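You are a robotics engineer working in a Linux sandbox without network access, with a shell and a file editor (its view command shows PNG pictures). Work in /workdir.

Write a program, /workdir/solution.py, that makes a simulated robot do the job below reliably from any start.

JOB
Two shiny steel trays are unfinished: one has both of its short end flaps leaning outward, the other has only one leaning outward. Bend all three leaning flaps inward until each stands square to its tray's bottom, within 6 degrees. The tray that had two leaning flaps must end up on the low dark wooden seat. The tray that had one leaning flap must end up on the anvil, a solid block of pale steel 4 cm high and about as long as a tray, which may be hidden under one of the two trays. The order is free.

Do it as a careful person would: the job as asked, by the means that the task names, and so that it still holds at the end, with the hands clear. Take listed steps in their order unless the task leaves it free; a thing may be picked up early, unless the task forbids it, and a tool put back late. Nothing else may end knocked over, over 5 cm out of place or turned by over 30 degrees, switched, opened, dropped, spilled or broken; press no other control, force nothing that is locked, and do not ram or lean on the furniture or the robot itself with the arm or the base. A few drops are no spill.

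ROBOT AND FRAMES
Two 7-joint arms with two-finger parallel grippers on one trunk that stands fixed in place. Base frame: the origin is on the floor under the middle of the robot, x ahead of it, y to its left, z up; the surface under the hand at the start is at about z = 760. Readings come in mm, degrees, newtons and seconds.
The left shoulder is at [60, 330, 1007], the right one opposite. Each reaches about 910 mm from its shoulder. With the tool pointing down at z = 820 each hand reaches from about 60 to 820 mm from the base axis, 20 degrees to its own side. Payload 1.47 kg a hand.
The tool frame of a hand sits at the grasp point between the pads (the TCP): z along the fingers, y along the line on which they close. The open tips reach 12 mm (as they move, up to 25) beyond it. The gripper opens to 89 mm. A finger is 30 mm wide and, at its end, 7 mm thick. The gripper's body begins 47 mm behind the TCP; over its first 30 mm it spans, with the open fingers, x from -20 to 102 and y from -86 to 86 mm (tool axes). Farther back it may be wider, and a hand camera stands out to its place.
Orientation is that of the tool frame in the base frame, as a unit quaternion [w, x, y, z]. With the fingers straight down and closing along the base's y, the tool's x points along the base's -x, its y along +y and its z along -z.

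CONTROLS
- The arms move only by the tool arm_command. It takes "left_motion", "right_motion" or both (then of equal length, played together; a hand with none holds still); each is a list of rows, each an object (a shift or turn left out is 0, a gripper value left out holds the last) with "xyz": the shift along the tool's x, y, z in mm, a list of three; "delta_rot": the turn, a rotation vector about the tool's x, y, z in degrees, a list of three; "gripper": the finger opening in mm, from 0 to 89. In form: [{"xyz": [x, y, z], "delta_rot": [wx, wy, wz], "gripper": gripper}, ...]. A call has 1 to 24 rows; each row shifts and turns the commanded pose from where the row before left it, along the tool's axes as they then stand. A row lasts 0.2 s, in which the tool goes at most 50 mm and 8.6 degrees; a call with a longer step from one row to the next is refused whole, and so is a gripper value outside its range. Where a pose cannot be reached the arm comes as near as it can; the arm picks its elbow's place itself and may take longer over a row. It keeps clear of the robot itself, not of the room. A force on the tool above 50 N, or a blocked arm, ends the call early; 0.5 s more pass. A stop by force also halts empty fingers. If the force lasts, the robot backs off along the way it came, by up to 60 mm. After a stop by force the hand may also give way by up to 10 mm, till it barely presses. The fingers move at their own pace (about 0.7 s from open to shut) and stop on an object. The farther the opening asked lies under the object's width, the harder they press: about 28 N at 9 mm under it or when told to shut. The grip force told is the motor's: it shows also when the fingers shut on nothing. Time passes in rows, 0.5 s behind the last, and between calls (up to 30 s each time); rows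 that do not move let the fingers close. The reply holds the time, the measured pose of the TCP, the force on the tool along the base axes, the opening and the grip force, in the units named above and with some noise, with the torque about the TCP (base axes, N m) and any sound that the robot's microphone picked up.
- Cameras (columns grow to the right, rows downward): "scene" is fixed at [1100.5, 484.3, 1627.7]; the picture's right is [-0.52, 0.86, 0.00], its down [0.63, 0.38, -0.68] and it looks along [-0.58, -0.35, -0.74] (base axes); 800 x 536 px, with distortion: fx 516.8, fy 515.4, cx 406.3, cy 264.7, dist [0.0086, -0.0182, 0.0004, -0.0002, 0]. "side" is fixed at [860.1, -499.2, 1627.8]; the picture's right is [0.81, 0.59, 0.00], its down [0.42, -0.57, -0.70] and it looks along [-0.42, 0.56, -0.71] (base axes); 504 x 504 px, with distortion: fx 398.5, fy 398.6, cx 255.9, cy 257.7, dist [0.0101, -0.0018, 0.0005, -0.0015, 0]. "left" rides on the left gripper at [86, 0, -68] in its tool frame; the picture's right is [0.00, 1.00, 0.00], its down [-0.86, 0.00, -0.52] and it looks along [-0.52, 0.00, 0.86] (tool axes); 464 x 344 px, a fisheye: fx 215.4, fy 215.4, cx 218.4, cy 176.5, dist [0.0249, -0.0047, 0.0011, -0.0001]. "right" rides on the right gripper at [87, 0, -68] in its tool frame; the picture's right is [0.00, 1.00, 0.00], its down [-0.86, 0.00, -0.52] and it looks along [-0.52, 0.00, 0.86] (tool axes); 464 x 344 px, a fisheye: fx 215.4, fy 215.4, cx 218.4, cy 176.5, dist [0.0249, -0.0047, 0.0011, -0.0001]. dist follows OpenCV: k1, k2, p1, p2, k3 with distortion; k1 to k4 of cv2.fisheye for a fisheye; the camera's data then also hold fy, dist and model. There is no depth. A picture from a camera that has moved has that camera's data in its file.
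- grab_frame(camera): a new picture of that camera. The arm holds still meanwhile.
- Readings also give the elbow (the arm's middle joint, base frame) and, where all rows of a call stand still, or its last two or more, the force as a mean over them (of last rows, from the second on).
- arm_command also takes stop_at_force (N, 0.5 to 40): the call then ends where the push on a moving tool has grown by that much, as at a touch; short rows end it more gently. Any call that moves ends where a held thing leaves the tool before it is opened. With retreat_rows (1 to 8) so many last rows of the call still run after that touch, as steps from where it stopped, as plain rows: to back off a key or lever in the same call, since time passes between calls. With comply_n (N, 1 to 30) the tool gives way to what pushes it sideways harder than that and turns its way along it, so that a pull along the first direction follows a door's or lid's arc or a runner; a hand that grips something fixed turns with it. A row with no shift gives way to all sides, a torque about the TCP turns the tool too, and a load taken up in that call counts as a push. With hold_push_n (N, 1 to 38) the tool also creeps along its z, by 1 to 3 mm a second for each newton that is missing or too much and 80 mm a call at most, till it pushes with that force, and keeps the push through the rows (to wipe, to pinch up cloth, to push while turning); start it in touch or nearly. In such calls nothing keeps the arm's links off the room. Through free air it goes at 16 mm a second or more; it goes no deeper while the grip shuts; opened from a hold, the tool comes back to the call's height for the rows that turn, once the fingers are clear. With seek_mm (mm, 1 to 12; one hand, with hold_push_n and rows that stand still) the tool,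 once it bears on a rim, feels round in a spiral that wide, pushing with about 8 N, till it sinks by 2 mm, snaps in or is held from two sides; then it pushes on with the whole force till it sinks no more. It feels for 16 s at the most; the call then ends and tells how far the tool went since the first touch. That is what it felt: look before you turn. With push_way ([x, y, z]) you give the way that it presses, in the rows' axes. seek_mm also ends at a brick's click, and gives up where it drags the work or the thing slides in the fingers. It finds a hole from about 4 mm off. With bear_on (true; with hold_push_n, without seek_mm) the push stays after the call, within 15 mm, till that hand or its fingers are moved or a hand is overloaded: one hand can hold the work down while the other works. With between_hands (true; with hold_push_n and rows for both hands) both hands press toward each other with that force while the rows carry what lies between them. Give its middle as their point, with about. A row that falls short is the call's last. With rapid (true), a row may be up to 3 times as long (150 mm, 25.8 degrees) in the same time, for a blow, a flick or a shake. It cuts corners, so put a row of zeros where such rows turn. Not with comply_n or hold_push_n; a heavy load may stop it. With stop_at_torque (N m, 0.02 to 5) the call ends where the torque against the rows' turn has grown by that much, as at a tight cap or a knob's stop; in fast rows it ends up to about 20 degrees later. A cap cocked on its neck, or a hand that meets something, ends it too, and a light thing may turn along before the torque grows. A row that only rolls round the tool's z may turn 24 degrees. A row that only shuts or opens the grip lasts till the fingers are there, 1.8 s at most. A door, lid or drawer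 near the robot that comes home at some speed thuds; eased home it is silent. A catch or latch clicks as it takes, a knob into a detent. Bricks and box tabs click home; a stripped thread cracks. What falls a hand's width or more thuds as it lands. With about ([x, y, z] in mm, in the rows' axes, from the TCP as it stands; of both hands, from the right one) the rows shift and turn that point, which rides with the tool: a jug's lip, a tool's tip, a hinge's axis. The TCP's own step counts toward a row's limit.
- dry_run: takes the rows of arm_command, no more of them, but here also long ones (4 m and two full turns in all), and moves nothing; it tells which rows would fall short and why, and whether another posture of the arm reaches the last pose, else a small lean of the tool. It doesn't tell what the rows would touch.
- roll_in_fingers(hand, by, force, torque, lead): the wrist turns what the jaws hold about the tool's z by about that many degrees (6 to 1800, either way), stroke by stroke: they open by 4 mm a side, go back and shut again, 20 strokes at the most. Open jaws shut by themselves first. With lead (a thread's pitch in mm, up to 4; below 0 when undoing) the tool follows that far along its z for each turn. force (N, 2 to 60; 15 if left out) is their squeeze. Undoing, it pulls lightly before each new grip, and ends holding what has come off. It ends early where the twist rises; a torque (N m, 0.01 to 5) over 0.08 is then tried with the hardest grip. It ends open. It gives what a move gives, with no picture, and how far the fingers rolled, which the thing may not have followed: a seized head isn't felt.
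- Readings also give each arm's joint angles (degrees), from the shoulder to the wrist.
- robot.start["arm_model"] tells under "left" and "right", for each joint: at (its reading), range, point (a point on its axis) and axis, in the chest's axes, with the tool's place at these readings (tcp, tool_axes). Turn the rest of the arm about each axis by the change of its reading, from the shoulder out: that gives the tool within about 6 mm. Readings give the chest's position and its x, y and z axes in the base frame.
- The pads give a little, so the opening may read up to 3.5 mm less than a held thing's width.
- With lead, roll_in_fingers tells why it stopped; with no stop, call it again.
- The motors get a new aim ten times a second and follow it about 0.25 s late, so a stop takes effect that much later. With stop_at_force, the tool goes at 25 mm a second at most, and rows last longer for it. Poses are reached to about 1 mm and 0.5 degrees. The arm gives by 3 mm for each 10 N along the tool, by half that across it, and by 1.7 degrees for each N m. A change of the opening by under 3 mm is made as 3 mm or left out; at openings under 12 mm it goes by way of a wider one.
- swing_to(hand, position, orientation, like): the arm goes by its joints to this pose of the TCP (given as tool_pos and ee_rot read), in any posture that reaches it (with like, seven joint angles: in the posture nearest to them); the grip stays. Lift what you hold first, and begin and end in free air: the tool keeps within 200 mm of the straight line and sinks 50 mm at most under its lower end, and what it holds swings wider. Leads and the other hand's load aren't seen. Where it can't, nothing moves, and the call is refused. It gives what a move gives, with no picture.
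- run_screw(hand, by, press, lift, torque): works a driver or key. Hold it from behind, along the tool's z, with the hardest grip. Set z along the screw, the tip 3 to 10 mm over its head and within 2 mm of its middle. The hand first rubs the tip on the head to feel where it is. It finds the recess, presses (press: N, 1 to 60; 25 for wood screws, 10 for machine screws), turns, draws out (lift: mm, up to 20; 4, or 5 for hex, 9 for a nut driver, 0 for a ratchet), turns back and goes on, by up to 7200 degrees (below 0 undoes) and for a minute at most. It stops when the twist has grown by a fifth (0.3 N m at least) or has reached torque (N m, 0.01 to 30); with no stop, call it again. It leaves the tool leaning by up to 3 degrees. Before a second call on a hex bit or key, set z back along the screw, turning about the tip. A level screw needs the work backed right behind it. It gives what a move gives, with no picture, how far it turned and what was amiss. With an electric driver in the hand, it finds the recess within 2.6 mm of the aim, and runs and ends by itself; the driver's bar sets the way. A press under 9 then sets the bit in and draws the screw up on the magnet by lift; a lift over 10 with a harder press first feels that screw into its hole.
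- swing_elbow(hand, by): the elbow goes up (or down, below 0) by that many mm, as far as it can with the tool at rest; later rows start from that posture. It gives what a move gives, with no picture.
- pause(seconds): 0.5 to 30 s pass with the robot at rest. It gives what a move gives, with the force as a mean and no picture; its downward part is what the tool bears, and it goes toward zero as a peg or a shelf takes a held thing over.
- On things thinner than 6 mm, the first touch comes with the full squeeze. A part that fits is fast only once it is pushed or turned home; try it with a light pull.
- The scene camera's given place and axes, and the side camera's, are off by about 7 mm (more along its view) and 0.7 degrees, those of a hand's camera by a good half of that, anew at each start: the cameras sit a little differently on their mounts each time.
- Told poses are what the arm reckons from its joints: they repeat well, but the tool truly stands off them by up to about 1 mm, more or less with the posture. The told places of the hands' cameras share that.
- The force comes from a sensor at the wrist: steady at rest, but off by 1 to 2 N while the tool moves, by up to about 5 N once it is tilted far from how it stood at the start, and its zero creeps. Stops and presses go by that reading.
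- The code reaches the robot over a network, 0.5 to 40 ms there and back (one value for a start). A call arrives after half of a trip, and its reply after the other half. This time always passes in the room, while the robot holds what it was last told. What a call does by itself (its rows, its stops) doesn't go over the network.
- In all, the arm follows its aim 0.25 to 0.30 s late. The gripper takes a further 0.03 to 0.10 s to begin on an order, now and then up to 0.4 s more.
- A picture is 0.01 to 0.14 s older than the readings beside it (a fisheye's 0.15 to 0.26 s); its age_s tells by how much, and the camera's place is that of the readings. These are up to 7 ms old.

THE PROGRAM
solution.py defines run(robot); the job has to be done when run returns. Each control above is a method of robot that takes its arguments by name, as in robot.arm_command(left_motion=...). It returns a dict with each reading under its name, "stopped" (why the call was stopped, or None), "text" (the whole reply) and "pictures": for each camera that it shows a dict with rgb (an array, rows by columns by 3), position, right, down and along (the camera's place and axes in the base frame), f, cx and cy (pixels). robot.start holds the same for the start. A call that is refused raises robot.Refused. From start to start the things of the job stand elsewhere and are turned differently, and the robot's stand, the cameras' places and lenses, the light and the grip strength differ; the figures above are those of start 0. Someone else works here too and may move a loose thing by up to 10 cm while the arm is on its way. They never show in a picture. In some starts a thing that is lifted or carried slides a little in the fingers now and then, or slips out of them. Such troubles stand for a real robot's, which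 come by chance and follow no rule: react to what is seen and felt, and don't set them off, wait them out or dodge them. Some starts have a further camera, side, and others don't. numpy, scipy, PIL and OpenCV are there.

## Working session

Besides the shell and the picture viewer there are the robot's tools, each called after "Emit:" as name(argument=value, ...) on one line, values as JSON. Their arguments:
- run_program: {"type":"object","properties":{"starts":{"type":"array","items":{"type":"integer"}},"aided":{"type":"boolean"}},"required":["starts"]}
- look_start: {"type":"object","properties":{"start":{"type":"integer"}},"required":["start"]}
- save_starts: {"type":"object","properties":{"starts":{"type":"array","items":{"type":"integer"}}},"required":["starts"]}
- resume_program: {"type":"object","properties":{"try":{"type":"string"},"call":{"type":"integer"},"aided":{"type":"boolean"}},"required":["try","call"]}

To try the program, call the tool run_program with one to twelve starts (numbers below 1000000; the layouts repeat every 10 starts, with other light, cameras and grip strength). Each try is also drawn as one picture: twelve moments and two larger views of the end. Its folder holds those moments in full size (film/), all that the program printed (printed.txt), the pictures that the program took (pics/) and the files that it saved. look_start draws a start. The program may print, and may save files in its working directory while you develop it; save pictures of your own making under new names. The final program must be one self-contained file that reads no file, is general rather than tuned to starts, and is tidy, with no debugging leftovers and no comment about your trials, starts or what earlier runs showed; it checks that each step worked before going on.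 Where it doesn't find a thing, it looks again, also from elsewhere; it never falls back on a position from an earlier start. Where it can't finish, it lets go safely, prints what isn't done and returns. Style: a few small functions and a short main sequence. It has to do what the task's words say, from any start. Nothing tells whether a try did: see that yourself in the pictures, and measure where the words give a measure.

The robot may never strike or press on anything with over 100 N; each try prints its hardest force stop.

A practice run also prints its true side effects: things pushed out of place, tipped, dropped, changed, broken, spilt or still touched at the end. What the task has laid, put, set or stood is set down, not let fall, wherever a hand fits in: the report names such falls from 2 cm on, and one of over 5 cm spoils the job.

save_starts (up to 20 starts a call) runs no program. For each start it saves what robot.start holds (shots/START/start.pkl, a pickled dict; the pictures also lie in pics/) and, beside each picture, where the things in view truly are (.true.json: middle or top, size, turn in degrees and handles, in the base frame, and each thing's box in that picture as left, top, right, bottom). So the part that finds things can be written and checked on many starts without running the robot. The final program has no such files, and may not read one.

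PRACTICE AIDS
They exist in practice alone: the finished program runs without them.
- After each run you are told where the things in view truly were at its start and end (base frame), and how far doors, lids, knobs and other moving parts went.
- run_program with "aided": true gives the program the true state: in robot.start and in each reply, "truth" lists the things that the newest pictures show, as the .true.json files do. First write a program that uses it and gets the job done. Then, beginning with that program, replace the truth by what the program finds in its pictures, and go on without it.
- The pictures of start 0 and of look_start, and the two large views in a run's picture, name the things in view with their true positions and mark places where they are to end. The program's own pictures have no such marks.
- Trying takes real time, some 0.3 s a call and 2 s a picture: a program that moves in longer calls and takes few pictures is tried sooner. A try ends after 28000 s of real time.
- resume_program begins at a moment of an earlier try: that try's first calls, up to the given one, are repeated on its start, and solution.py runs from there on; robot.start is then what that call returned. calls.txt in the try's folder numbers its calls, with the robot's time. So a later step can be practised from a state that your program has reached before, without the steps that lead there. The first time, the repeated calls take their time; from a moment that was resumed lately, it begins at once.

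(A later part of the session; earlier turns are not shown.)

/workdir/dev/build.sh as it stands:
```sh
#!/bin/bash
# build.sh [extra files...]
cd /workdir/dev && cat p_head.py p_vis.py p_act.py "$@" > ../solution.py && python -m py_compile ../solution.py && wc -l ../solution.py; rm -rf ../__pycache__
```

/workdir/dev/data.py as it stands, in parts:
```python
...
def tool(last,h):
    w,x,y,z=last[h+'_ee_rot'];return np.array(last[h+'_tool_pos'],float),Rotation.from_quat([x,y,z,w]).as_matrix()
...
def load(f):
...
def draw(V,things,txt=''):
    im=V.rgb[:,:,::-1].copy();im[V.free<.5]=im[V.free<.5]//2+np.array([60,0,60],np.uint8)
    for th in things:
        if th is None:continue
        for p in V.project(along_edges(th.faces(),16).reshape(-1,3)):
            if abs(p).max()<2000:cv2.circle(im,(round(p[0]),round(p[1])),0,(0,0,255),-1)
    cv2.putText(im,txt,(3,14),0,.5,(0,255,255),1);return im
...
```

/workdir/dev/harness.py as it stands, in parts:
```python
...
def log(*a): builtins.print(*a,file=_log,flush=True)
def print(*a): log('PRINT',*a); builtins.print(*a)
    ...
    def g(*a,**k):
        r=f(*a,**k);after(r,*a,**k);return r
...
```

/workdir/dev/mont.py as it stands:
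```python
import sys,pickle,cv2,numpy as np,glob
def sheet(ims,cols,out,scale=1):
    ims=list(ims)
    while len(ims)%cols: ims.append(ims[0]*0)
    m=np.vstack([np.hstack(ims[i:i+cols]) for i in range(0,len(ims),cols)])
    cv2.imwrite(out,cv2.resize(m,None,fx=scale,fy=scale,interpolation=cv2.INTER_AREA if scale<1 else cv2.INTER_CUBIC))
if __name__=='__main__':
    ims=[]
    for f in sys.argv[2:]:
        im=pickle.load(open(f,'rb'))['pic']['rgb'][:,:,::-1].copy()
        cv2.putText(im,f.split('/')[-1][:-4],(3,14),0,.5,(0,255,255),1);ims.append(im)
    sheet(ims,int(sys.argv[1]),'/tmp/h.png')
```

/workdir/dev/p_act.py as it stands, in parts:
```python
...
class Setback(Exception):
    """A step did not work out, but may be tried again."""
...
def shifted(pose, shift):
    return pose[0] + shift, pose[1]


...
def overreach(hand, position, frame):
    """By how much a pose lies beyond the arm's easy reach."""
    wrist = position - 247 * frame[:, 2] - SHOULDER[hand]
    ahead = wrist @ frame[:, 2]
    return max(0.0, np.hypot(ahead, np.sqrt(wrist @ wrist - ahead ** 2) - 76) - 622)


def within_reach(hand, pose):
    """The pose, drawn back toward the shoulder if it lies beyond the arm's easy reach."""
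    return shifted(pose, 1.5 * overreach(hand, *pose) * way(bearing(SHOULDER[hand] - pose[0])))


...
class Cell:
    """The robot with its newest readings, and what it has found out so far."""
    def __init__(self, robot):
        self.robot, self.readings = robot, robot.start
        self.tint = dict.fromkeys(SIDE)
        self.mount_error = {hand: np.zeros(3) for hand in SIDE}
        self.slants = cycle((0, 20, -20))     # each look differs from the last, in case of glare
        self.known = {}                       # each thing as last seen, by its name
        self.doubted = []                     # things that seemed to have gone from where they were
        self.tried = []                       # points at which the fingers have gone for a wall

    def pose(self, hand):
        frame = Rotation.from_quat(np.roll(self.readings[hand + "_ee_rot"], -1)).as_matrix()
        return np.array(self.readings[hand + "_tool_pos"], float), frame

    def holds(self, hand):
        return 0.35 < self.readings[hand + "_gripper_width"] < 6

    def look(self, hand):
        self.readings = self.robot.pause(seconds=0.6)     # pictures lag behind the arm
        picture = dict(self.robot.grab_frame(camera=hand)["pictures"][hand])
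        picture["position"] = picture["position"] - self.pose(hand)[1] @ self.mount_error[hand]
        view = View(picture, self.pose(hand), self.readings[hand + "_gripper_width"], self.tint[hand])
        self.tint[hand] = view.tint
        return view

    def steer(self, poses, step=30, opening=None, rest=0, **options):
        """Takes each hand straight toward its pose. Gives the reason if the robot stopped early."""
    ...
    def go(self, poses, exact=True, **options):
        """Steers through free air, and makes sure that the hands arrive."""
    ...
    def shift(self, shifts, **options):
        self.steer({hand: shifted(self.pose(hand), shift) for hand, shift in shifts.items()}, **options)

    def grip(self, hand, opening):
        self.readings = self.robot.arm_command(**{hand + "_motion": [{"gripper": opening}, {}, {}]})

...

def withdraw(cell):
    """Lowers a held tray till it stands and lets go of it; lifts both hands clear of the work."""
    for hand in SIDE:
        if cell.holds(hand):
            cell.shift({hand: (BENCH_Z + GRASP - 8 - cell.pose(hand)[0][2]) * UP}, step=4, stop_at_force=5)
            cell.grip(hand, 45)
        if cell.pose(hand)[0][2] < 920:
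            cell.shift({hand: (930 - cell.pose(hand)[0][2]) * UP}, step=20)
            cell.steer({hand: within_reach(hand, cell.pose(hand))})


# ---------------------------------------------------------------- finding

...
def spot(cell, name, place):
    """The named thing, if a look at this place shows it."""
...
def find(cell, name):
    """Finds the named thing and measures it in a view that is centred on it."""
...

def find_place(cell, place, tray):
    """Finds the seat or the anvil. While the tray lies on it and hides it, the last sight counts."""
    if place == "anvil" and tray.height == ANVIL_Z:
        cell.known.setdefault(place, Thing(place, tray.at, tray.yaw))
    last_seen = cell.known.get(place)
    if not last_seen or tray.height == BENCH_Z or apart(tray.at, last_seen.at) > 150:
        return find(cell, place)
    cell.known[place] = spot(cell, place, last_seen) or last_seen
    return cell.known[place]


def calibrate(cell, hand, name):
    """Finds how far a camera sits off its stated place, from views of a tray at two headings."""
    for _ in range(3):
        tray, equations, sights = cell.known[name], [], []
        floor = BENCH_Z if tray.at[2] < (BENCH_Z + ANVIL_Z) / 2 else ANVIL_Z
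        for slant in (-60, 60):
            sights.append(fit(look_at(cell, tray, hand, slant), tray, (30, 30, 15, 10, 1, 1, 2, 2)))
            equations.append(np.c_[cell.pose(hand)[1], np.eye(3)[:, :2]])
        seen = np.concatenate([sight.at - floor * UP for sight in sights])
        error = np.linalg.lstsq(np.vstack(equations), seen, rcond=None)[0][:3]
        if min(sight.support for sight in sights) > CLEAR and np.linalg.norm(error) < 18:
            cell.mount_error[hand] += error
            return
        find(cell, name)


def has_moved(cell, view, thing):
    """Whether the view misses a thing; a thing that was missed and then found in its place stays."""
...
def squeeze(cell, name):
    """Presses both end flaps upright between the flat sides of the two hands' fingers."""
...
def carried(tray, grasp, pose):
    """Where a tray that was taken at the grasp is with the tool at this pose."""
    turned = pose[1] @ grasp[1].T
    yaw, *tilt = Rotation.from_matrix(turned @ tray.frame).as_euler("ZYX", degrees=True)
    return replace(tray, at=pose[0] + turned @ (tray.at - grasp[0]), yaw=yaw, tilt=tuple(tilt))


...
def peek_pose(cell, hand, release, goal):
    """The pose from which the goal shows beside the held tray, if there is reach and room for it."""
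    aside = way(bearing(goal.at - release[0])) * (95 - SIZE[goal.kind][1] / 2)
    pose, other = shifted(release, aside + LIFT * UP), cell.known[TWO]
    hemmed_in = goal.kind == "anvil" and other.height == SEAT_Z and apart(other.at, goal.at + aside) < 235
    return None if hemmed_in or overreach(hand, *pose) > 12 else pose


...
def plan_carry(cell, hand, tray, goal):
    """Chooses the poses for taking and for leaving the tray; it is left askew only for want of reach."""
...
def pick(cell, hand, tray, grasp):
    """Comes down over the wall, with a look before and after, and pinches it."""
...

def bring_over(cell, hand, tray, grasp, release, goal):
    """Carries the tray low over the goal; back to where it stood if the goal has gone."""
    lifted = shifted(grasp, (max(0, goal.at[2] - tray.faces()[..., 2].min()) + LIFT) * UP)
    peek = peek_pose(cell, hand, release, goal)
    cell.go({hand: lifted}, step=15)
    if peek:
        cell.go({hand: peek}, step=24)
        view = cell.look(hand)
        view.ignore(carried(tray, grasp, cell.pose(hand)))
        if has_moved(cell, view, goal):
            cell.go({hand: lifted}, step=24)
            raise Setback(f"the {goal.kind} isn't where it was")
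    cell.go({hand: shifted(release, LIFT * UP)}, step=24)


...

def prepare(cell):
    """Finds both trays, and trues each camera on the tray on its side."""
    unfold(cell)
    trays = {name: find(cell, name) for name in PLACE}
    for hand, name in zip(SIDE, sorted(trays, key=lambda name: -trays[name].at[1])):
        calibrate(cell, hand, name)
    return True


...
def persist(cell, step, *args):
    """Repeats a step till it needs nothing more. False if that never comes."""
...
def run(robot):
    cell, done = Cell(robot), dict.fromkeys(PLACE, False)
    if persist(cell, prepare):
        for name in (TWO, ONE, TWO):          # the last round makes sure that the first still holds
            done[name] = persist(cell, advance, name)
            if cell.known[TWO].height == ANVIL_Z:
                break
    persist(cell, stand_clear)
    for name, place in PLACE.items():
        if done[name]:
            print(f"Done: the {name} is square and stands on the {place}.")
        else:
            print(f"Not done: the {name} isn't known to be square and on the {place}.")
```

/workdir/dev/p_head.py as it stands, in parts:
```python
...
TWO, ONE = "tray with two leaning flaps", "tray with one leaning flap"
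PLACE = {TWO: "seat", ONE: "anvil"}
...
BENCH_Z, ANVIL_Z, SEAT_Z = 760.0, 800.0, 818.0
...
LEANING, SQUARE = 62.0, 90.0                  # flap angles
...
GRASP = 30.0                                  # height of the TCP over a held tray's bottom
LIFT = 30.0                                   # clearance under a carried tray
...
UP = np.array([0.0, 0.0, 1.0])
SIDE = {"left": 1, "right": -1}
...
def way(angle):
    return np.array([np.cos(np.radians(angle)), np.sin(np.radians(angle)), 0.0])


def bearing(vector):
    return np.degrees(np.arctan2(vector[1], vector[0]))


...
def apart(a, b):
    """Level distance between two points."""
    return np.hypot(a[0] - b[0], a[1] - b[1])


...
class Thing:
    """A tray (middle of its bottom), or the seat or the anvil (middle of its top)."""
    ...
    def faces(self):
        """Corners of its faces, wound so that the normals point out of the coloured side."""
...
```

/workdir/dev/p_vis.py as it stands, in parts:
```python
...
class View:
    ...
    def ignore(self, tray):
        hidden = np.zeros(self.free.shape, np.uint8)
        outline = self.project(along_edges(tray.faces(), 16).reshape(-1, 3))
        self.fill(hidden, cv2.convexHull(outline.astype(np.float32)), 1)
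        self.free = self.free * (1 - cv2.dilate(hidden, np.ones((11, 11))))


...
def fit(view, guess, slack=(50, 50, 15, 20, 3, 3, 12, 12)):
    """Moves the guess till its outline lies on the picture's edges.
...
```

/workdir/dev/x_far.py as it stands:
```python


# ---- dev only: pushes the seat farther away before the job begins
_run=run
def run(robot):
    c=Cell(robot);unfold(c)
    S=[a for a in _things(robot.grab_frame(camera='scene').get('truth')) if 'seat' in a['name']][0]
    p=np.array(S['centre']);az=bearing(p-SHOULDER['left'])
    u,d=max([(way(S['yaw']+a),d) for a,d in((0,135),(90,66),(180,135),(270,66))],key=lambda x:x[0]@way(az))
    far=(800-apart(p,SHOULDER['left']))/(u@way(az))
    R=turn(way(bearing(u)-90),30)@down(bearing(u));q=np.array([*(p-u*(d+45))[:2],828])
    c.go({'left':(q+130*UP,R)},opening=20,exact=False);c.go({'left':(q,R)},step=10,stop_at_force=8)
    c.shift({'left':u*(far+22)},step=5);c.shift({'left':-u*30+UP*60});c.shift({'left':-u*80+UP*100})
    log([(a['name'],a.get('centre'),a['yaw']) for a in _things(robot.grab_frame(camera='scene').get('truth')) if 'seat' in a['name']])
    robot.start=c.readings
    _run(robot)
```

View /workdir/runs/013_start58/film.png

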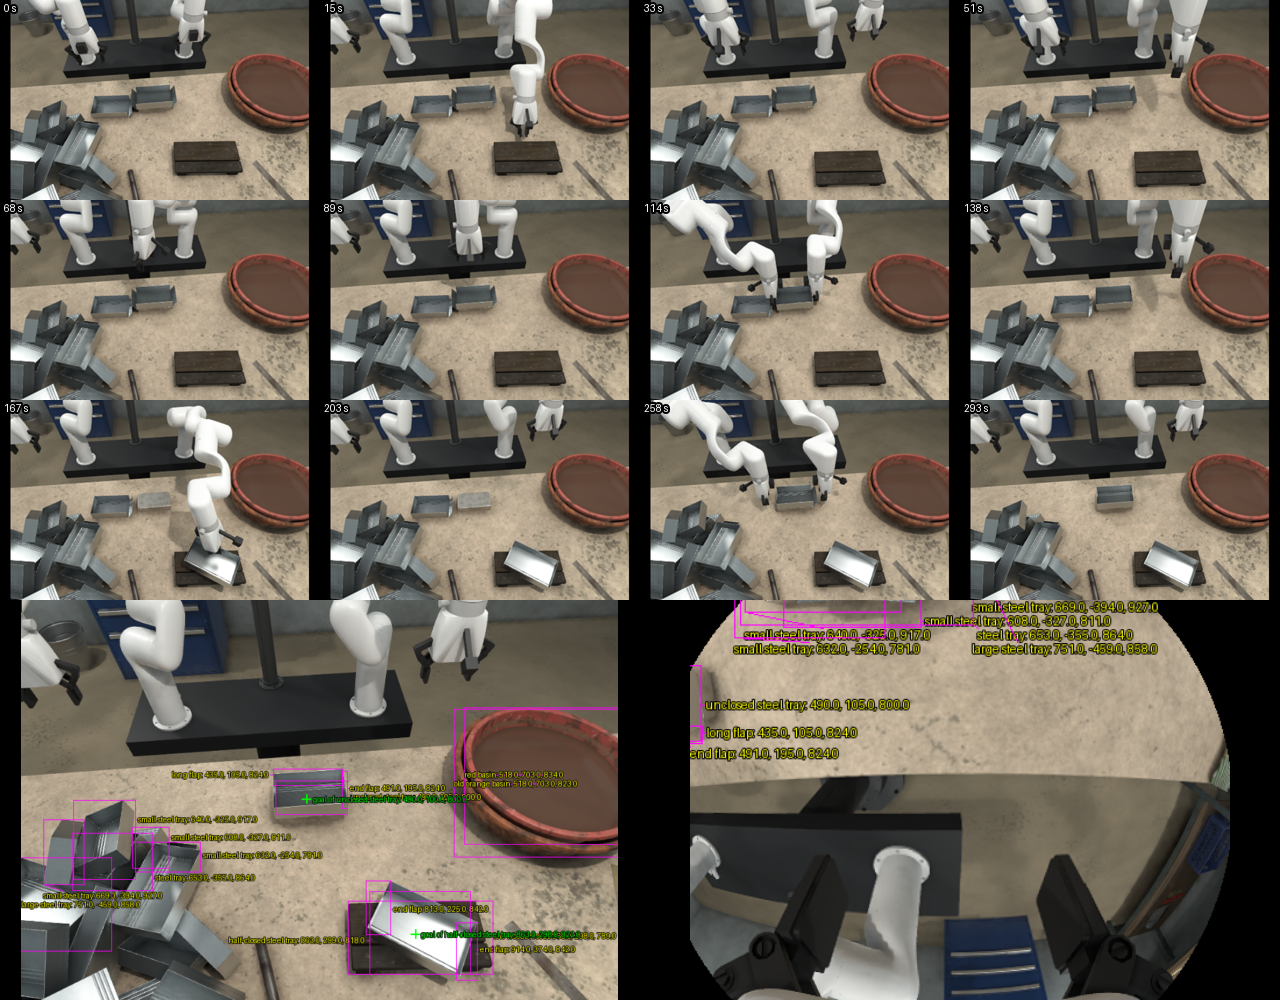

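```bash
cd /workdir/dev; cp p_act.py p_act_v3.bak; cp p_vis.py p_vis_v3.bak; python - <<'E'
def sub(path, old, new):
    s=open(path).read(); assert s.count(old)==1,(old,s.count(old)); open(path,'w').write(s.replace(old,new))
def between(path,a,b,new):
    s=open(path).read(); i=s.index(a); j=s.index(b,i) if b else len(s); open(path,'w').write(s[:i]+new+s[j:])
P='p_act.py'
between(P,'def withdraw(cell):','# ---------------------------------------------------------------- finding','''def set_down(cell, hand):
    """Lowers a held tray till it stands, and lets go of it."""
    if cell.holds(hand):
        cell.shift({hand: (BENCH_Z + GRASP - 8 - cell.pose(hand)[0][2]) * UP}, step=4, stop_at_force=5)
        cell.grip(hand, 45)


def withdraw(cell):
    """Lifts both hands, empty, clear of the work."""
    for hand in SIDE:
        set_down(cell, hand)
        if cell.pose(hand)[0][2] < 920:
            cell.shift({hand: (930 - cell.pose(hand)[0][2]) * UP}, step=20)
            cell.steer({hand: within_reach(hand, cell.pose(hand))})


''')
between(P,'def find_place(','def calibrate(','''def find_place(cell, place):
    """Finds the seat or the anvil. While a tray lies on it and hides it, the last sight counts."""
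    raised = [cell.known[name] for name in PLACE if cell.known[name].height != BENCH_Z]
    for tray in raised:
        if tray.height == ANVIL_Z:
            cell.known.setdefault("anvil", Thing("anvil", tray.at, tray.yaw))
    last_seen = cell.known.get(place)
    if not last_seen or not any(overlap(tray, last_seen) for tray in raised):
        return find(cell, place)
    cell.known[place] = spot(cell, place, last_seen) or last_seen
    return cell.known[place]


''')
sub(P,'''    return None if hemmed_in or overreach(hand, *pose) > 12 else pose
''','''    return None if goal.kind == "tray" or hemmed_in or overreach(hand, *pose) > 12 else pose
''')
between(P,'def bring_over(','def prepare(','''def travel_height(cell, tray, goal):
    """The height at which the tray's bottom clears all known things on its way."""
    path = np.linspace(tray.at, goal.at, 12)
    passed = [thing for thing in cell.known.values()
              if thing is not tray and min(apart(thing.at, point) for point in path) < 200]
    return max(tray.at[2], goal.at[2], *(thing.faces()[..., 2].max() for thing in passed)) + LIFT


def bring_over(cell, hand, tray, grasp, release, goal):
    """Carries the tray low over the goal; back over where it stood if the goal has gone."""
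    height, peek = travel_height(cell, tray, goal), peek_pose(cell, hand, release, goal)
    lifted = shifted(grasp, (height - tray.faces()[..., 2].min()) * UP)
    cell.go({hand: lifted}, step=15)
    if peek:
        cell.go({hand: shifted(peek, (height - goal.at[2] - LIFT) * UP)}, step=24)
        view = cell.look(hand)
        view.ignore(carried(tray, grasp, cell.pose(hand)))
        if has_moved(cell, view, goal):
            cell.go({hand: lifted}, step=24)
            raise Setback(f"the {goal.kind} isn't where it was")
    cell.go({hand: shifted(release, (height - goal.at[2]) * UP)}, step=24)


def carry(cell, name, goal):
    """Takes the tray by a long wall and stands it at the goal."""
    tray = cell.known[name]
    hand = "left" if tray.at[1] + goal.at[1] > 0 else "right"
    grasp, release = plan_carry(cell, hand, tray, goal)
    pick(cell, hand, tray, grasp)
    try:
        bring_over(cell, hand, tray, grasp, release, goal)
    finally:
        set_down(cell, hand)
        cell.known[name] = carried(tray, grasp, cell.pose(hand))
    withdraw(cell)


def set_aside(cell, name):
    """Takes a tray out of the way: to where one stood on the bench, or else to the seat."""
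    find(cell, name)
    free = [place for place in cell.bench_places if not any(overlap(cell.known[tray], place) for tray in PLACE)]
    carry(cell, name, free[0] if free else find_place(cell, "seat"))


# ---------------------------------------------------------------- the job

def is_square(tray):
    """Judged strictly before the tray goes to the seat, against whose dark wood its outline blurs."""
    return sum(abs(angle - SQUARE) for angle in tray.flaps) < (14 if tray.height == SEAT_Z else 5)


def stands_on(tray, goal):
    return tray.height == goal.at[2] and apart(tray.at, goal.at) < 20


def advance(cell, name):
    """Looks at a tray and does what it needs next. True if it needs nothing more."""
    tray, other = find(cell, name), ONE if name == TWO else TWO
    goal = find_place(cell, PLACE[name] if is_square(tray) else "anvil")
    if stands_on(tray, goal):
        if is_square(tray):
            return True
        squeeze(cell, name)
    elif overlap(cell.known[other], goal):
        set_aside(cell, other)
    else:
        carry(cell, name, goal)
    return False


''')
sub(P,'''        calibrate(cell, hand, name)
    return True
''','''        calibrate(cell, hand, name)
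    cell.bench_places = [tray for tray in trays.values() if tray.height == BENCH_Z]
    return True
''')
sub(P,'''for a wall
''','''for a wall
        self.bench_places = []                # where trays stood on the bench at first
''')
sub(P,'''        for name in (TWO, ONE, TWO):          # the last round makes sure that the first still holds
            done[name] = persist(cell, advance, name)
            if cell.known[TWO].height == ANVIL_Z:
                break
''','''        for name in (TWO, ONE, TWO, ONE):     # the second round makes sure that all still holds
            done[name] = persist(cell, advance, name)
''')
s=open('p_head.py').read()
s=s.rstrip('\n')+'''


def overlap(a, b):
    """Whether two things are too near to stand side by side."""
    return apart(a.at, b.at) < 140

'''
open('p_head.py','w').write(s)
E
cat > x_swap.py <<'E'


# ---- dev only: rearranges the trays before the job begins
_run=run
def run(robot):
    c=Cell(robot);prepare(c);B=find(c,ONE);find(c,TWO);anvil=find_place(c,'anvil');seat=find_place(c,'seat')
    if B.at[0]>450:      # swap: the one-flap tray on the anvil, the other on the bench
        carry(c,TWO,seat);find(c,ONE);carry(c,ONE,anvil);find(c,TWO);carry(c,TWO,B)
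    else:                # both on the bench
        carry(c,TWO,Thing('tray',np.array([anvil.at[0]-60,anvil.at[1]+230,760.]),20.))
    log('REARRANGED');robot.start=c.readings
    _run(robot)
E
./build.sh harness.py x_swap.py
```

```text
870 ../solution.py
```

Emit:
run_program(starts=[52,54,58,59,50], aided=true)

```text
start 52: the program crashed; ended at 193 s after 112 calls; force stops 0; side effects: none; picture: runs/014_start52/film.png
truly, at the start (base frame, mm): end flap middle [540.0, 49.0, 821.0], turned to 62.0 degrees (shut 0.0, open 90.0); end flap middle [540.0, 251.0, 821.0], turned to 62.0 degrees (shut 0.0, open 90.0); half-closed steel tray middle [540.0, 150.0, 800.0], turned -90.0 degrees; low wooden seat middle [775.0, 303.0, 789.0], turned -20.0 degrees; unclosed steel tray middle [519.0, -95.0, 760.0], turned 179.0 degrees; anvil block top [540.0, 150.0, 800.0], turned -90.0 degrees; end flap middle [418.0, -94.0, 781.0], turned to 62.0 degrees (shut 0.0, open 90.0); long flap middle [485.0, 150.0, 824.0], turned to 90.0 degrees (shut 0.0, open 90.0); long flap middle [595.0, 150.0, 824.0], turned to 90.0 degrees (shut 0.0, open 90.0); steel anvil block middle [540.0, 150.0, 780.0], turned -90.0 degrees; long flap middle [518.0, -150.0, 784.0], turned to 90.0 degrees (shut 0.0, open 90.0); long flap middle [520.0, -40.0, 784.0], turned to 90.0 degrees (shut 0.0, open 90.0); end flap middle [609.0, -96.0, 784.0], turned to 90.0 degrees (shut 0.0, open 90.0); small steel tray middle [690.0, -275.0, 917.0], turned -168.0 degrees; small steel tray middle [658.0, -277.0, 811.0], turned -97.0 degrees
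truly, at the end (base frame, mm): end flap middle [869.0, 269.0, 839.0], turned to 62.0 degrees (shut 0.0, open 90.0); end flap middle [678.0, 336.0, 839.0], turned to 62.0 degrees (shut 0.0, open 90.0); half-closed steel tray middle [774.0, 303.0, 818.0], turned -19.0 degrees; low wooden seat middle [775.0, 303.0, 789.0], turned -20.0 degrees; unclosed steel tray middle [518.0, -96.0, 760.0], turned 179.0 degrees; anvil block top [540.0, 150.0, 800.0], turned -90.0 degrees; end flap middle [417.0, -94.0, 781.0], turned to 62.0 degrees (shut 0.0, open 90.0); long flap middle [519.0, -41.0, 784.0], turned to 90.0 degrees (shut 0.0, open 90.0); end flap middle [608.0, -98.0, 784.0], turned to 90.0 degrees (shut 0.0, open 90.0); long flap middle [517.0, -151.0, 784.0], turned to 90.0 degrees (shut 0.0, open 90.0); steel anvil block middle [540.0, 150.0, 780.0], turned -90.0 degrees; small steel tray middle [682.0, -204.0, 781.0], turned -101.0 degrees; small steel tray middle [658.0, -277.0, 811.0], turned -97.0 degrees; steel tray middle [796.0, -160.0, 870.0], turned 163.0 degrees; small steel tray middle [690.0, -275.0, 917.0], turned -168.0 degrees; small steel tray middle [766.0, -241.0, 801.0], turned 78.0 degrees
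truly, parts that move: end flap turns from 0 (shut) to 90 (open) degrees: 62 at the start, 62 to 62 on the way, 62 at the end; end flap turns from 0 (shut) to 90 (open) degrees: 62 at the start, 62 to 62 on the way, 62 at the end; end flap turns from 0 (shut) to 90 (open) degrees: 62 at the start, 62 to 62 on the way, 62 at the end; long flap turns from 0 (shut) to 90 (open) degrees: 90 at the start, 90 to 90 on the way, 90 at the end; long flap turns from 0 (shut) to 90 (open) degrees: 90 at the start, 90 to 90 on the way, 90 at the end; long flap turns from 0 (shut) to 90 (open) degrees: 90 at the start, 90 to 90 on the way, 90 at the end; long flap turns from 0 (shut) to 90 (open) degrees: 90 at the start, 90 to 90 on the way, 90 at the end; end flap turns from 0 (shut) to 90 (open) degrees: 90 at the start, 90 to 90 on the way, 90 at the end
Traceback (most recent call last):
  File "solution.py", line 866, in run
    carry(c,TWO,seat);find(c,ONE);carry(c,ONE,anvil);find(c,TWO);carry(c,TWO,B)
                                  ~~~~~^^^^^^^^^^^^^
  File "solution.py", line 728, in carry
    bring_over(cell, hand, tray, grasp, release, goal)
    ~~~~~~~~~~^^^^^^^^^^^^^^^^^^^^^^^^^^^^^^^^^^^^^^^^
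  File "solution.py", line 717, in bring_over
    raise Setback(f"the {goal.kind} isn't where it was")
<run_path>.Setback: the anvil isn't where it was

start 54: the program crashed; ended at 197 s after 116 calls; force stops 0; side effects: none; picture: runs/014_start54/film.png
truly, at the start (base frame, mm): end flap middle [540.0, -51.0, 821.0], turned to 62.0 degrees (shut 0.0, open 90.0); end flap middle [540.0, 151.0, 821.0], turned to 62.0 degrees (shut 0.0, open 90.0); half-closed steel tray middle [540.0, 50.0, 800.0], turned -90.0 degrees; low wooden seat middle [782.0, 169.0, 789.0], turned 162.0 degrees; unclosed steel tray middle [505.0, -207.0, 760.0], turned -85.0 degrees; anvil block top [540.0, 50.0, 800.0], turned -90.0 degrees; end flap middle [514.0, -308.0, 781.0], turned to 62.0 degrees (shut 0.0, open 90.0); long flap middle [485.0, 50.0, 824.0], turned to 90.0 degrees (shut 0.0, open 90.0); long flap middle [450.0, -212.0, 784.0], turned to 90.0 degrees (shut 0.0, open 90.0); end flap middle [497.0, -117.0, 784.0], turned to 90.0 degrees (shut 0.0, open 90.0); long flap middle [595.0, 50.0, 824.0], turned to 90.0 degrees (shut 0.0, open 90.0); steel anvil block middle [540.0, 50.0, 780.0], turned -90.0 degrees; long flap middle [560.0, -202.0, 784.0], turned to 90.0 degrees (shut 0.0, open 90.0); small steel tray middle [690.0, -375.0, 917.0], turned -168.0 degrees
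truly, at the end (base frame, mm): end flap middle [878.0, 137.0, 839.0], turned to 62.0 degrees (shut 0.0, open 90.0); end flap middle [686.0, 199.0, 839.0], turned to 62.0 degrees (shut 0.0, open 90.0); half-closed steel tray middle [782.0, 168.0, 818.0], turned -18.0 degrees; low wooden seat middle [782.0, 169.0, 789.0], turned 162.0 degrees; unclosed steel tray middle [540.0, 53.0, 800.0], turned -90.0 degrees; anvil block top [540.0, 50.0, 800.0], turned -90.0 degrees; end flap middle [539.0, -48.0, 821.0], turned to 62.0 degrees (shut 0.0, open 90.0); long flap middle [765.0, 116.0, 842.0], turned to 90.0 degrees (shut 0.0, open 90.0); long flap middle [595.0, 53.0, 824.0], turned to 90.0 degrees (shut 0.0, open 90.0); long flap middle [799.0, 220.0, 842.0], turned to 90.0 degrees (shut 0.0, open 90.0); end flap middle [541.0, 143.0, 824.0], turned to 90.0 degrees (shut 0.0, open 90.0); steel anvil block middle [540.0, 50.0, 780.0], turned -90.0 degrees; long flap middle [485.0, 54.0, 824.0], turned to 90.0 degrees (shut 0.0, open 90.0); small steel tray middle [888.0, -181.0, 805.0], turned -133.0 degrees; steel tray middle [796.0, -260.0, 870.0], turned 163.0 degrees; red basin middle [568.0, 653.0, 834.0], turned -81.0 degrees
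truly, parts that move: end flap turns from 0 (shut) to 90 (open) degrees: 62 at the start, 62 to 62 on the way, 62 at the end; end flap turns from 0 (shut) to 90 (open) degrees: 62 at the start, 62 to 62 on the way, 62 at the end; end flap turns from 0 (shut) to 90 (open) degrees: 62 at the start, 62 to 62 on the way, 62 at the end; long flap turns from 0 (shut) to 90 (open) degrees: 90 at the start, 90 to 90 on the way, 90 at the end; long flap turns from 0 (shut) to 90 (open) degrees: 90 at the start, 90 to 90 on the way, 90 at the end; end flap turns from 0 (shut) to 90 (open) degrees: 90 at the start, 90 to 90 on the way, 90 at the end; long flap turns from 0 (shut) to 90 (open) degrees: 90 at the start, 90 to 90 on the way, 90 at the end; long flap turns from 0 (shut) to 90 (open) degrees: 90 at the start, 90 to 90 on the way, 90 at the end
Traceback (most recent call last):
  File "solution.py", line 866, in run
    carry(c,TWO,seat);find(c,ONE);carry(c,ONE,anvil);find(c,TWO);carry(c,TWO,B)
                                                                 ~~~~~^^^^^^^^^
  File "solution.py", line 726, in carry
    pick(cell, hand, tray, grasp)
    ~~~~^^^^^^^^^^^^^^^^^^^^^^^^^
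  File "solution.py", line 689, in pick
    cell.go({hand: shifted(grasp, -gap * grasp[1][:, 2])}, step=10, stop_at_force=6)
    ~~~~~~~^^^^^^^^^^^^^^^^^^^^^^^^^^^^^^^^^^^^^^^^^^^^^^^^^^^^^^^^^^^^^^^^^^^^^^^^^
  File "solution.py", line 454, in go
    raise Setback("a hand can't get to its place")
<run_path>.Setback: a hand can't get to its place

start 58: the program ran to its end; ended at 631 s after 373 calls; force stops 0; side effects: none; picture: runs/014_start58/film.png
truly, at the start (base frame, mm): end flap middle [490.0, -1.0, 821.0], turned to 62.0 degrees (shut 0.0, open 90.0); end flap middle [490.0, 201.0, 821.0], turned to 62.0 degrees (shut 0.0, open 90.0); half-closed steel tray middle [490.0, 100.0, 800.0], turned -90.0 degrees; low wooden seat middle [819.0, 301.0, 789.0], turned -94.0 degrees; unclosed steel tray middle [502.0, -124.0, 760.0], turned 87.0 degrees; anvil block top [490.0, 100.0, 800.0], turned -90.0 degrees; end flap middle [507.0, -23.0, 781.0], turned to 62.0 degrees (shut 0.0, open 90.0); long flap middle [447.0, -121.0, 784.0], turned to 90.0 degrees (shut 0.0, open 90.0); end flap middle [497.0, -214.0, 784.0], turned to 90.0 degrees (shut 0.0, open 90.0); long flap middle [435.0, 100.0, 824.0], turned to 90.0 degrees (shut 0.0, open 90.0); long flap middle [557.0, -127.0, 784.0], turned to 90.0 degrees (shut 0.0, open 90.0); small steel tray middle [640.0, -325.0, 917.0], turned -168.0 degrees; long flap middle [545.0, 100.0, 824.0], turned to 90.0 degrees (shut 0.0, open 90.0); small steel tray middle [608.0, -327.0, 811.0], turned -97.0 degrees; steel anvil block middle [490.0, 100.0, 780.0], turned -90.0 degrees; small steel tray middle [632.0, -254.0, 781.0], turned -101.0 degrees
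truly, at the end (base frame, mm): end flap middle [826.0, 392.0, 842.0], turned to 89.7 degrees (shut 0.0, open 90.0); end flap middle [812.0, 212.0, 842.0], turned to 89.8 degrees (shut 0.0, open 90.0); half-closed steel tray middle [819.0, 302.0, 818.0], turned 86.0 degrees; low wooden seat middle [819.0, 301.0, 789.0], turned -94.0 degrees; unclosed steel tray middle [490.0, 104.0, 800.0], turned 90.0 degrees; anvil block top [490.0, 100.0, 800.0], turned -90.0 degrees; end flap middle [490.0, 194.0, 824.0], turned to 89.0 degrees (shut 0.0, open 90.0); small steel tray middle [640.0, -325.0, 917.0], turned -168.0 degrees; small steel tray middle [669.0, -394.0, 927.0], turned -150.0 degrees; small steel tray middle [608.0, -327.0, 811.0], turned -97.0 degrees; steel tray middle [653.0, -355.0, 864.0], turned -113.0 degrees; red basin middle [518.0, 703.0, 834.0], turned -81.0 degrees; old orange basin middle [518.0, 703.0, 823.0], turned -90.0 degrees; long flap middle [435.0, 104.0, 824.0], turned to 89.9 degrees (shut 0.0, open 90.0); small steel tray middle [632.0, -254.0, 781.0], turned -101.0 degrees; large steel tray middle [751.0, -459.0, 858.0], turned 67.0 degrees
truly, parts that move: end flap turns from 0 (shut) to 90 (open) degrees: 62 at the start, 62 to 89.7 on the way, 89.7 at the end; end flap turns from 0 (shut) to 90 (open) degrees: 62 at the start, 62 to 62 on the way, 62 at the end; end flap turns from 0 (shut) to 90 (open) degrees: 62 at the start, 62 to 62 on the way, 62 at the end; long flap turns from 0 (shut) to 90 (open) degrees: 90 at the start, 90 to 90 on the way, 90 at the end; end flap turns from 0 (shut) to 90 (open) degrees: 90 at the start, 90 to 90 on the way, 90 at the end; long flap turns from 0 (shut) to 90 (open) degrees: 90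 at the start, 90 to 90 on the way, 90 at the end; long flap turns from 0 (shut) to 90 (open) degrees: 90 at the start, 90 to 90 on the way, 90 at the end; long flap turns from 0 (shut) to 90 (open) degrees: 90 at the start, 90 to 90 on the way, 90 at the end
Done: the tray with two leaning flaps is square and stands on the seat.
Done: the tray with one leaning flap is square and stands on the anvil.

start 59: the program ran to its end; ended at 442 s after 272 calls; force stops 0; side effects: none; picture: runs/014_start59/film.png
truly, at the start (base frame, mm): end flap middle [490.0, -51.0, 821.0], turned to 62.0 degrees (shut 0.0, open 90.0); end flap middle [490.0, 151.0, 821.0], turned to 62.0 degrees (shut 0.0, open 90.0); half-closed steel tray middle [490.0, 50.0, 800.0], turned -90.0 degrees; low wooden seat middle [715.0, 224.0, 789.0], turned 72.0 degrees; unclosed steel tray middle [398.0, -163.0, 760.0], turned 37.0 degrees; anvil block top [490.0, 50.0, 800.0], turned -90.0 degrees; end flap middle [478.0, -102.0, 781.0], turned to 62.0 degrees (shut 0.0, open 90.0); long flap middle [365.0, -119.0, 784.0], turned to 90.0 degrees (shut 0.0, open 90.0); long flap middle [435.0, 50.0, 824.0], turned to 90.0 degrees (shut 0.0, open 90.0); end flap middle [327.0, -218.0, 784.0], turned to 90.0 degrees (shut 0.0, open 90.0); long flap middle [431.0, -207.0, 784.0], turned to 90.0 degrees (shut 0.0, open 90.0); long flap middle [545.0, 50.0, 824.0], turned to 90.0 degrees (shut 0.0, open 90.0); steel anvil block middle [490.0, 50.0, 780.0], turned -90.0 degrees; small steel tray middle [640.0, -375.0, 917.0], turned -168.0 degrees; small steel tray middle [608.0, -377.0, 811.0], turned -97.0 degrees
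truly, at the end (base frame, mm): end flap middle [688.0, 138.0, 842.0], turned to 90.0 degrees (shut 0.0, open 90.0); end flap middle [744.0, 310.0, 842.0], turned to 89.1 degrees (shut 0.0, open 90.0); half-closed steel tray middle [716.0, 224.0, 818.0], turned -108.0 degrees; low wooden seat middle [715.0, 224.0, 789.0], turned 72.0 degrees; unclosed steel tray middle [491.0, 49.0, 800.0], turned 89.0 degrees; anvil block top [490.0, 50.0, 800.0], turned -90.0 degrees; end flap middle [492.0, 139.0, 824.0], turned to 89.6 degrees (shut 0.0, open 90.0); small steel tray middle [640.0, -375.0, 917.0], turned -168.0 degrees; small steel tray middle [669.0, -444.0, 927.0], turned -150.0 degrees; small steel tray middle [608.0, -377.0, 811.0], turned -97.0 degrees; steel tray middle [653.0, -405.0, 864.0], turned -113.0 degrees; red basin middle [518.0, 653.0, 834.0], turned -81.0 degrees; old orange basin middle [518.0, 653.0, 823.0], turned -90.0 degrees; long flap middle [663.0, 241.0, 842.0], turned to 89.9 degrees (shut 0.0, open 90.0); small steel tray middle [632.0, -304.0, 781.0], turned -101.0 degrees
truly, parts that move: end flap turns from 0 (shut) to 90 (open) degrees: 62 at the start, 62 to 62 on the way, 62 at the end; end flap turns from 0 (shut) to 90 (open) degrees: 62 at the start, 62 to 62 on the way, 62 at the end; end flap turns from 0 (shut) to 90 (open) degrees: 62 at the start, 62 to 62 on the way, 62 at the end; long flap turns from 0 (shut) to 90 (open) degrees: 90 at the start, 90 to 90 on the way, 90 at the end; long flap turns from 0 (shut) to 90 (open) degrees: 90 at the start, 90 to 90 on the way, 90 at the end; end flap turns from 0 (shut) to 90 (open) degrees: 90 at the start, 90 to 90 on the way, 90 at the end; long flap turns from 0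 (shut) to 90 (open) degrees: 90 at the start, 90 to 90 on the way, 90 at the end; long flap turns from 0 (shut) to 90 (open) degrees: 90 at the start, 90 to 90 on the way, 90 at the end
Done: the tray with two leaning flaps is square and stands on the seat.
Done: the tray with one leaning flap is square and stands on the anvil.

start 50: the program ran to its end; ended at 505 s after 298 calls; force stops 0; side effects: none; picture: runs/014_start50/film.png
truly, at the start (base frame, mm): end flap middle [490.0, -1.0, 821.0], turned to 62.0 degrees (shut 0.0, open 90.0); end flap middle [490.0, 201.0, 821.0], turned to 62.0 degrees (shut 0.0, open 90.0); half-closed steel tray middle [490.0, 100.0, 800.0], turned -90.0 degrees; low wooden seat middle [785.0, 311.0, 789.0], turned 153.0 degrees; unclosed steel tray middle [378.0, -129.0, 760.0], turned -165.0 degrees; anvil block top [490.0, 100.0, 800.0], turned -90.0 degrees; end flap middle [281.0, -156.0, 781.0], turned to 62.0 degrees (shut 0.0, open 90.0); long flap middle [393.0, -182.0, 784.0], turned to 90.0 degrees (shut 0.0, open 90.0); long flap middle [363.0, -76.0, 784.0], turned to 90.0 degrees (shut 0.0, open 90.0); end flap middle [465.0, -105.0, 784.0], turned to 90.0 degrees (shut 0.0, open 90.0); long flap middle [435.0, 100.0, 824.0], turned to 90.0 degrees (shut 0.0, open 90.0); small steel tray middle [640.0, -325.0, 917.0], turned -168.0 degrees; long flap middle [545.0, 100.0, 824.0], turned to 90.0 degrees (shut 0.0, open 90.0); steel anvil block middle [490.0, 100.0, 780.0], turned -90.0 degrees; small steel tray middle [608.0, -327.0, 811.0], turned -97.0 degrees; small steel tray middle [669.0, -394.0, 927.0], turned -150.0 degrees
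truly, at the end (base frame, mm): end flap middle [866.0, 270.0, 842.0], turned to 89.2 degrees (shut 0.0, open 90.0); end flap middle [704.0, 351.0, 842.0], turned to 88.7 degrees (shut 0.0, open 90.0); half-closed steel tray middle [785.0, 311.0, 818.0], turned -27.0 degrees; low wooden seat middle [785.0, 311.0, 789.0], turned 153.0 degrees; unclosed steel tray middle [490.0, 99.0, 800.0], turned -89.0 degrees; anvil block top [490.0, 100.0, 800.0], turned -90.0 degrees; end flap middle [491.0, 9.0, 824.0], turned to 89.3 degrees (shut 0.0, open 90.0); small steel tray middle [640.0, -325.0, 917.0], turned -168.0 degrees; small steel tray middle [669.0, -394.0, 927.0], turned -150.0 degrees; small steel tray middle [608.0, -327.0, 811.0], turned -97.0 degrees; steel tray middle [653.0, -355.0, 864.0], turned -113.0 degrees; end flap middle [489.0, 189.0, 824.0], turned to 90.2 degrees (shut 0.0, open 90.0); red basin middle [518.0, 703.0, 834.0], turned -81.0 degrees; old orange basin middle [518.0, 703.0, 823.0], turned -90.0 degrees; long flap middle [435.0, 99.0, 824.0], turned to 90.0 degrees (shut 0.0, open 90.0); small steel tray middle [632.0, -254.0, 781.0], turned -101.0 degrees
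truly, parts that move: end flap turns from 0 (shut) to 90 (open) degrees: 62 at the start, 62 to 62 on the way, 62 at the end; end flap turns from 0 (shut) to 90 (open) degrees: 62 at the start, 62 to 62 on the way, 62 at the end; end flap turns from 0 (shut) to 90 (open) degrees: 62 at the start, 62 to 62 on the way, 62 at the end; long flap turns from 0 (shut) to 90 (open) degrees: 90 at the start, 90 to 90 on the way, 90 at the end; long flap turns from 0 (shut) to 90 (open) degrees: 90 at the start, 90 to 90 on the way, 90 at the end; end flap turns from 0 (shut) to 90 (open) degrees: 90 at the start, 90 to 90 on the way, 90 at the end; long flap turns from 0 (shut) to 90 (open) degrees: 90 at the start, 90 to 90 on the way, 90 at the end; long flap turns from 0 (shut) to 90 (open) degrees: 90 at the start, 90 to 90 on the way, 90 at the end
Setback: the anvil isn't where it was.
Done: the tray with two leaning flaps is square and stands on the seat.
Done: the tray with one leaning flap is square and stands on the anvil.
```

```bash
cd /workdir; tail -8 runs/014_start54/log.txt | sed "s/ \[[0-9., ]*\] \[(.*//" | cut -c1-330; echo; grep -h "confirm anvil" runs/01[1-4]*/log.txt | awk '{print $(NF-1), $NF}' | tr '\n' ';'; echo; for s in 52 50; do grep -B1 "anvil.*MOVED" runs/014_start$s/log.txt | cut -c1-70; done
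cd dev; cat > t14.py <<'E'
from data import *
ims=[]
for f in sys.argv[1:]:
    v=pickle.load(open(f,'rb'));V,t=load(f);kn=[Thing(**k) for k in v['known']];p,F=tool(v['last'],v['cam'])
    T=[k for k in kn if k.kind=='anvil'][0];y=F[:,1]*np.sign((T.at-p)@F[:,1])
    V.ignore(Thing('tray',p-30*UP+55*y,bearing(y)+90,flaps=(62,62)));g=fit(V,T,(20,20,4,5,1,1,2,2));print(g.at-T.at,g.support)
    ims+=[draw(V,[g],f[-28:]),cv2.cvtColor((V.like['anvil']*255).astype(np.uint8),cv2.COLOR_GRAY2BGR)]
sheet(ims,4,'/tmp/h.png',.8)
E
python t14.py $(for s in 52 50; do n=$(grep -B1 "anvil.*MOVED" ../runs/014_start$s/log.txt | head -1 | awk '{print $2}'); ls ../runs/014_start$s/v${n}_*.pkl; done)
```

```text
   near ['tray [781.1 171.2 823. ] yaw 161.8 tilt [-1.6 -2. ] flaps [61.8 64.6] sup 0.97']
      steer {'opening': 89} miss 2.6 l [379.3, 427.6, 1079.3] F [0.3, -0.2, 0.4] w 88.8  []
look 28 plan_carry right t=186.8
   plan right [764.  118.9 848. ] -51 [ 448.9 -213.   790. ] -102 pitch 24.0 roll 0.0 over 0 peek False
look 29 pick right t=191.8
   confirm tray [-0.4 -5.5  0.4] 0.1 0.87 
      steer {'step': 10, 'stop_at_force': 6} miss 57.9 r [704.7, 91.6, 918.7] F [0.3, -0.5, -0.3] w 44.7  ['right hand out of reach, approached as far as the arm can: row 10 (row 10: the arm is stretched; short by 9.0 mm and 0.0 degrees)']
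      steer {'step': 10, 'stop_at_force': 6} miss 57.5 r [704.4, 91.8, 917.5] F [0.2, -0.3, -0.2] w 44.7  ['right hand out of reach, approached as far as the arm can: row 1 (row 1: the arm is stretched; short by 9.0 mm and 0.0 degrees)']

0.2 0.72;0.2 0.9;0.1 0.96;0.3 0.87;-0.9 0.94;0.22 MOVED;-0.4 0.87;0.52 MOVED;0.0 MOVED;0.1 0.96;0.0 MOVED;-0.2 0.97;0.0 MOVED;-0.5 0.96;0.0 0.87;-0.1 0.98;-0.2 0.87;0.38 MOVED;-0.3 0.91;-0.7 0.97;0.63 MOVED;-0.2 0.95;-0.3 0.86;-0.3 0.86;-0.0 0.96;0.4 0.86;-0.4 0.86;
look 29 bring_over left t=183.2 [62.0, 62.0, 62.0, 90.0] [('h', [774.0
   confirm anvil [0.6 1.  0. ] 0.5 0.63 MOVED
look 39 bring_over left t=240.6 [62.0, 62.0, 62.0, 90.0] [('h', [442.0
   confirm anvil [-0.4  2.1 -0. ] 0.2 0.38 MOVED
[0.6 1.  0. ] 0.6264364785353845
[-0.5  2.2 -0. ] 0.4435388902705979
```

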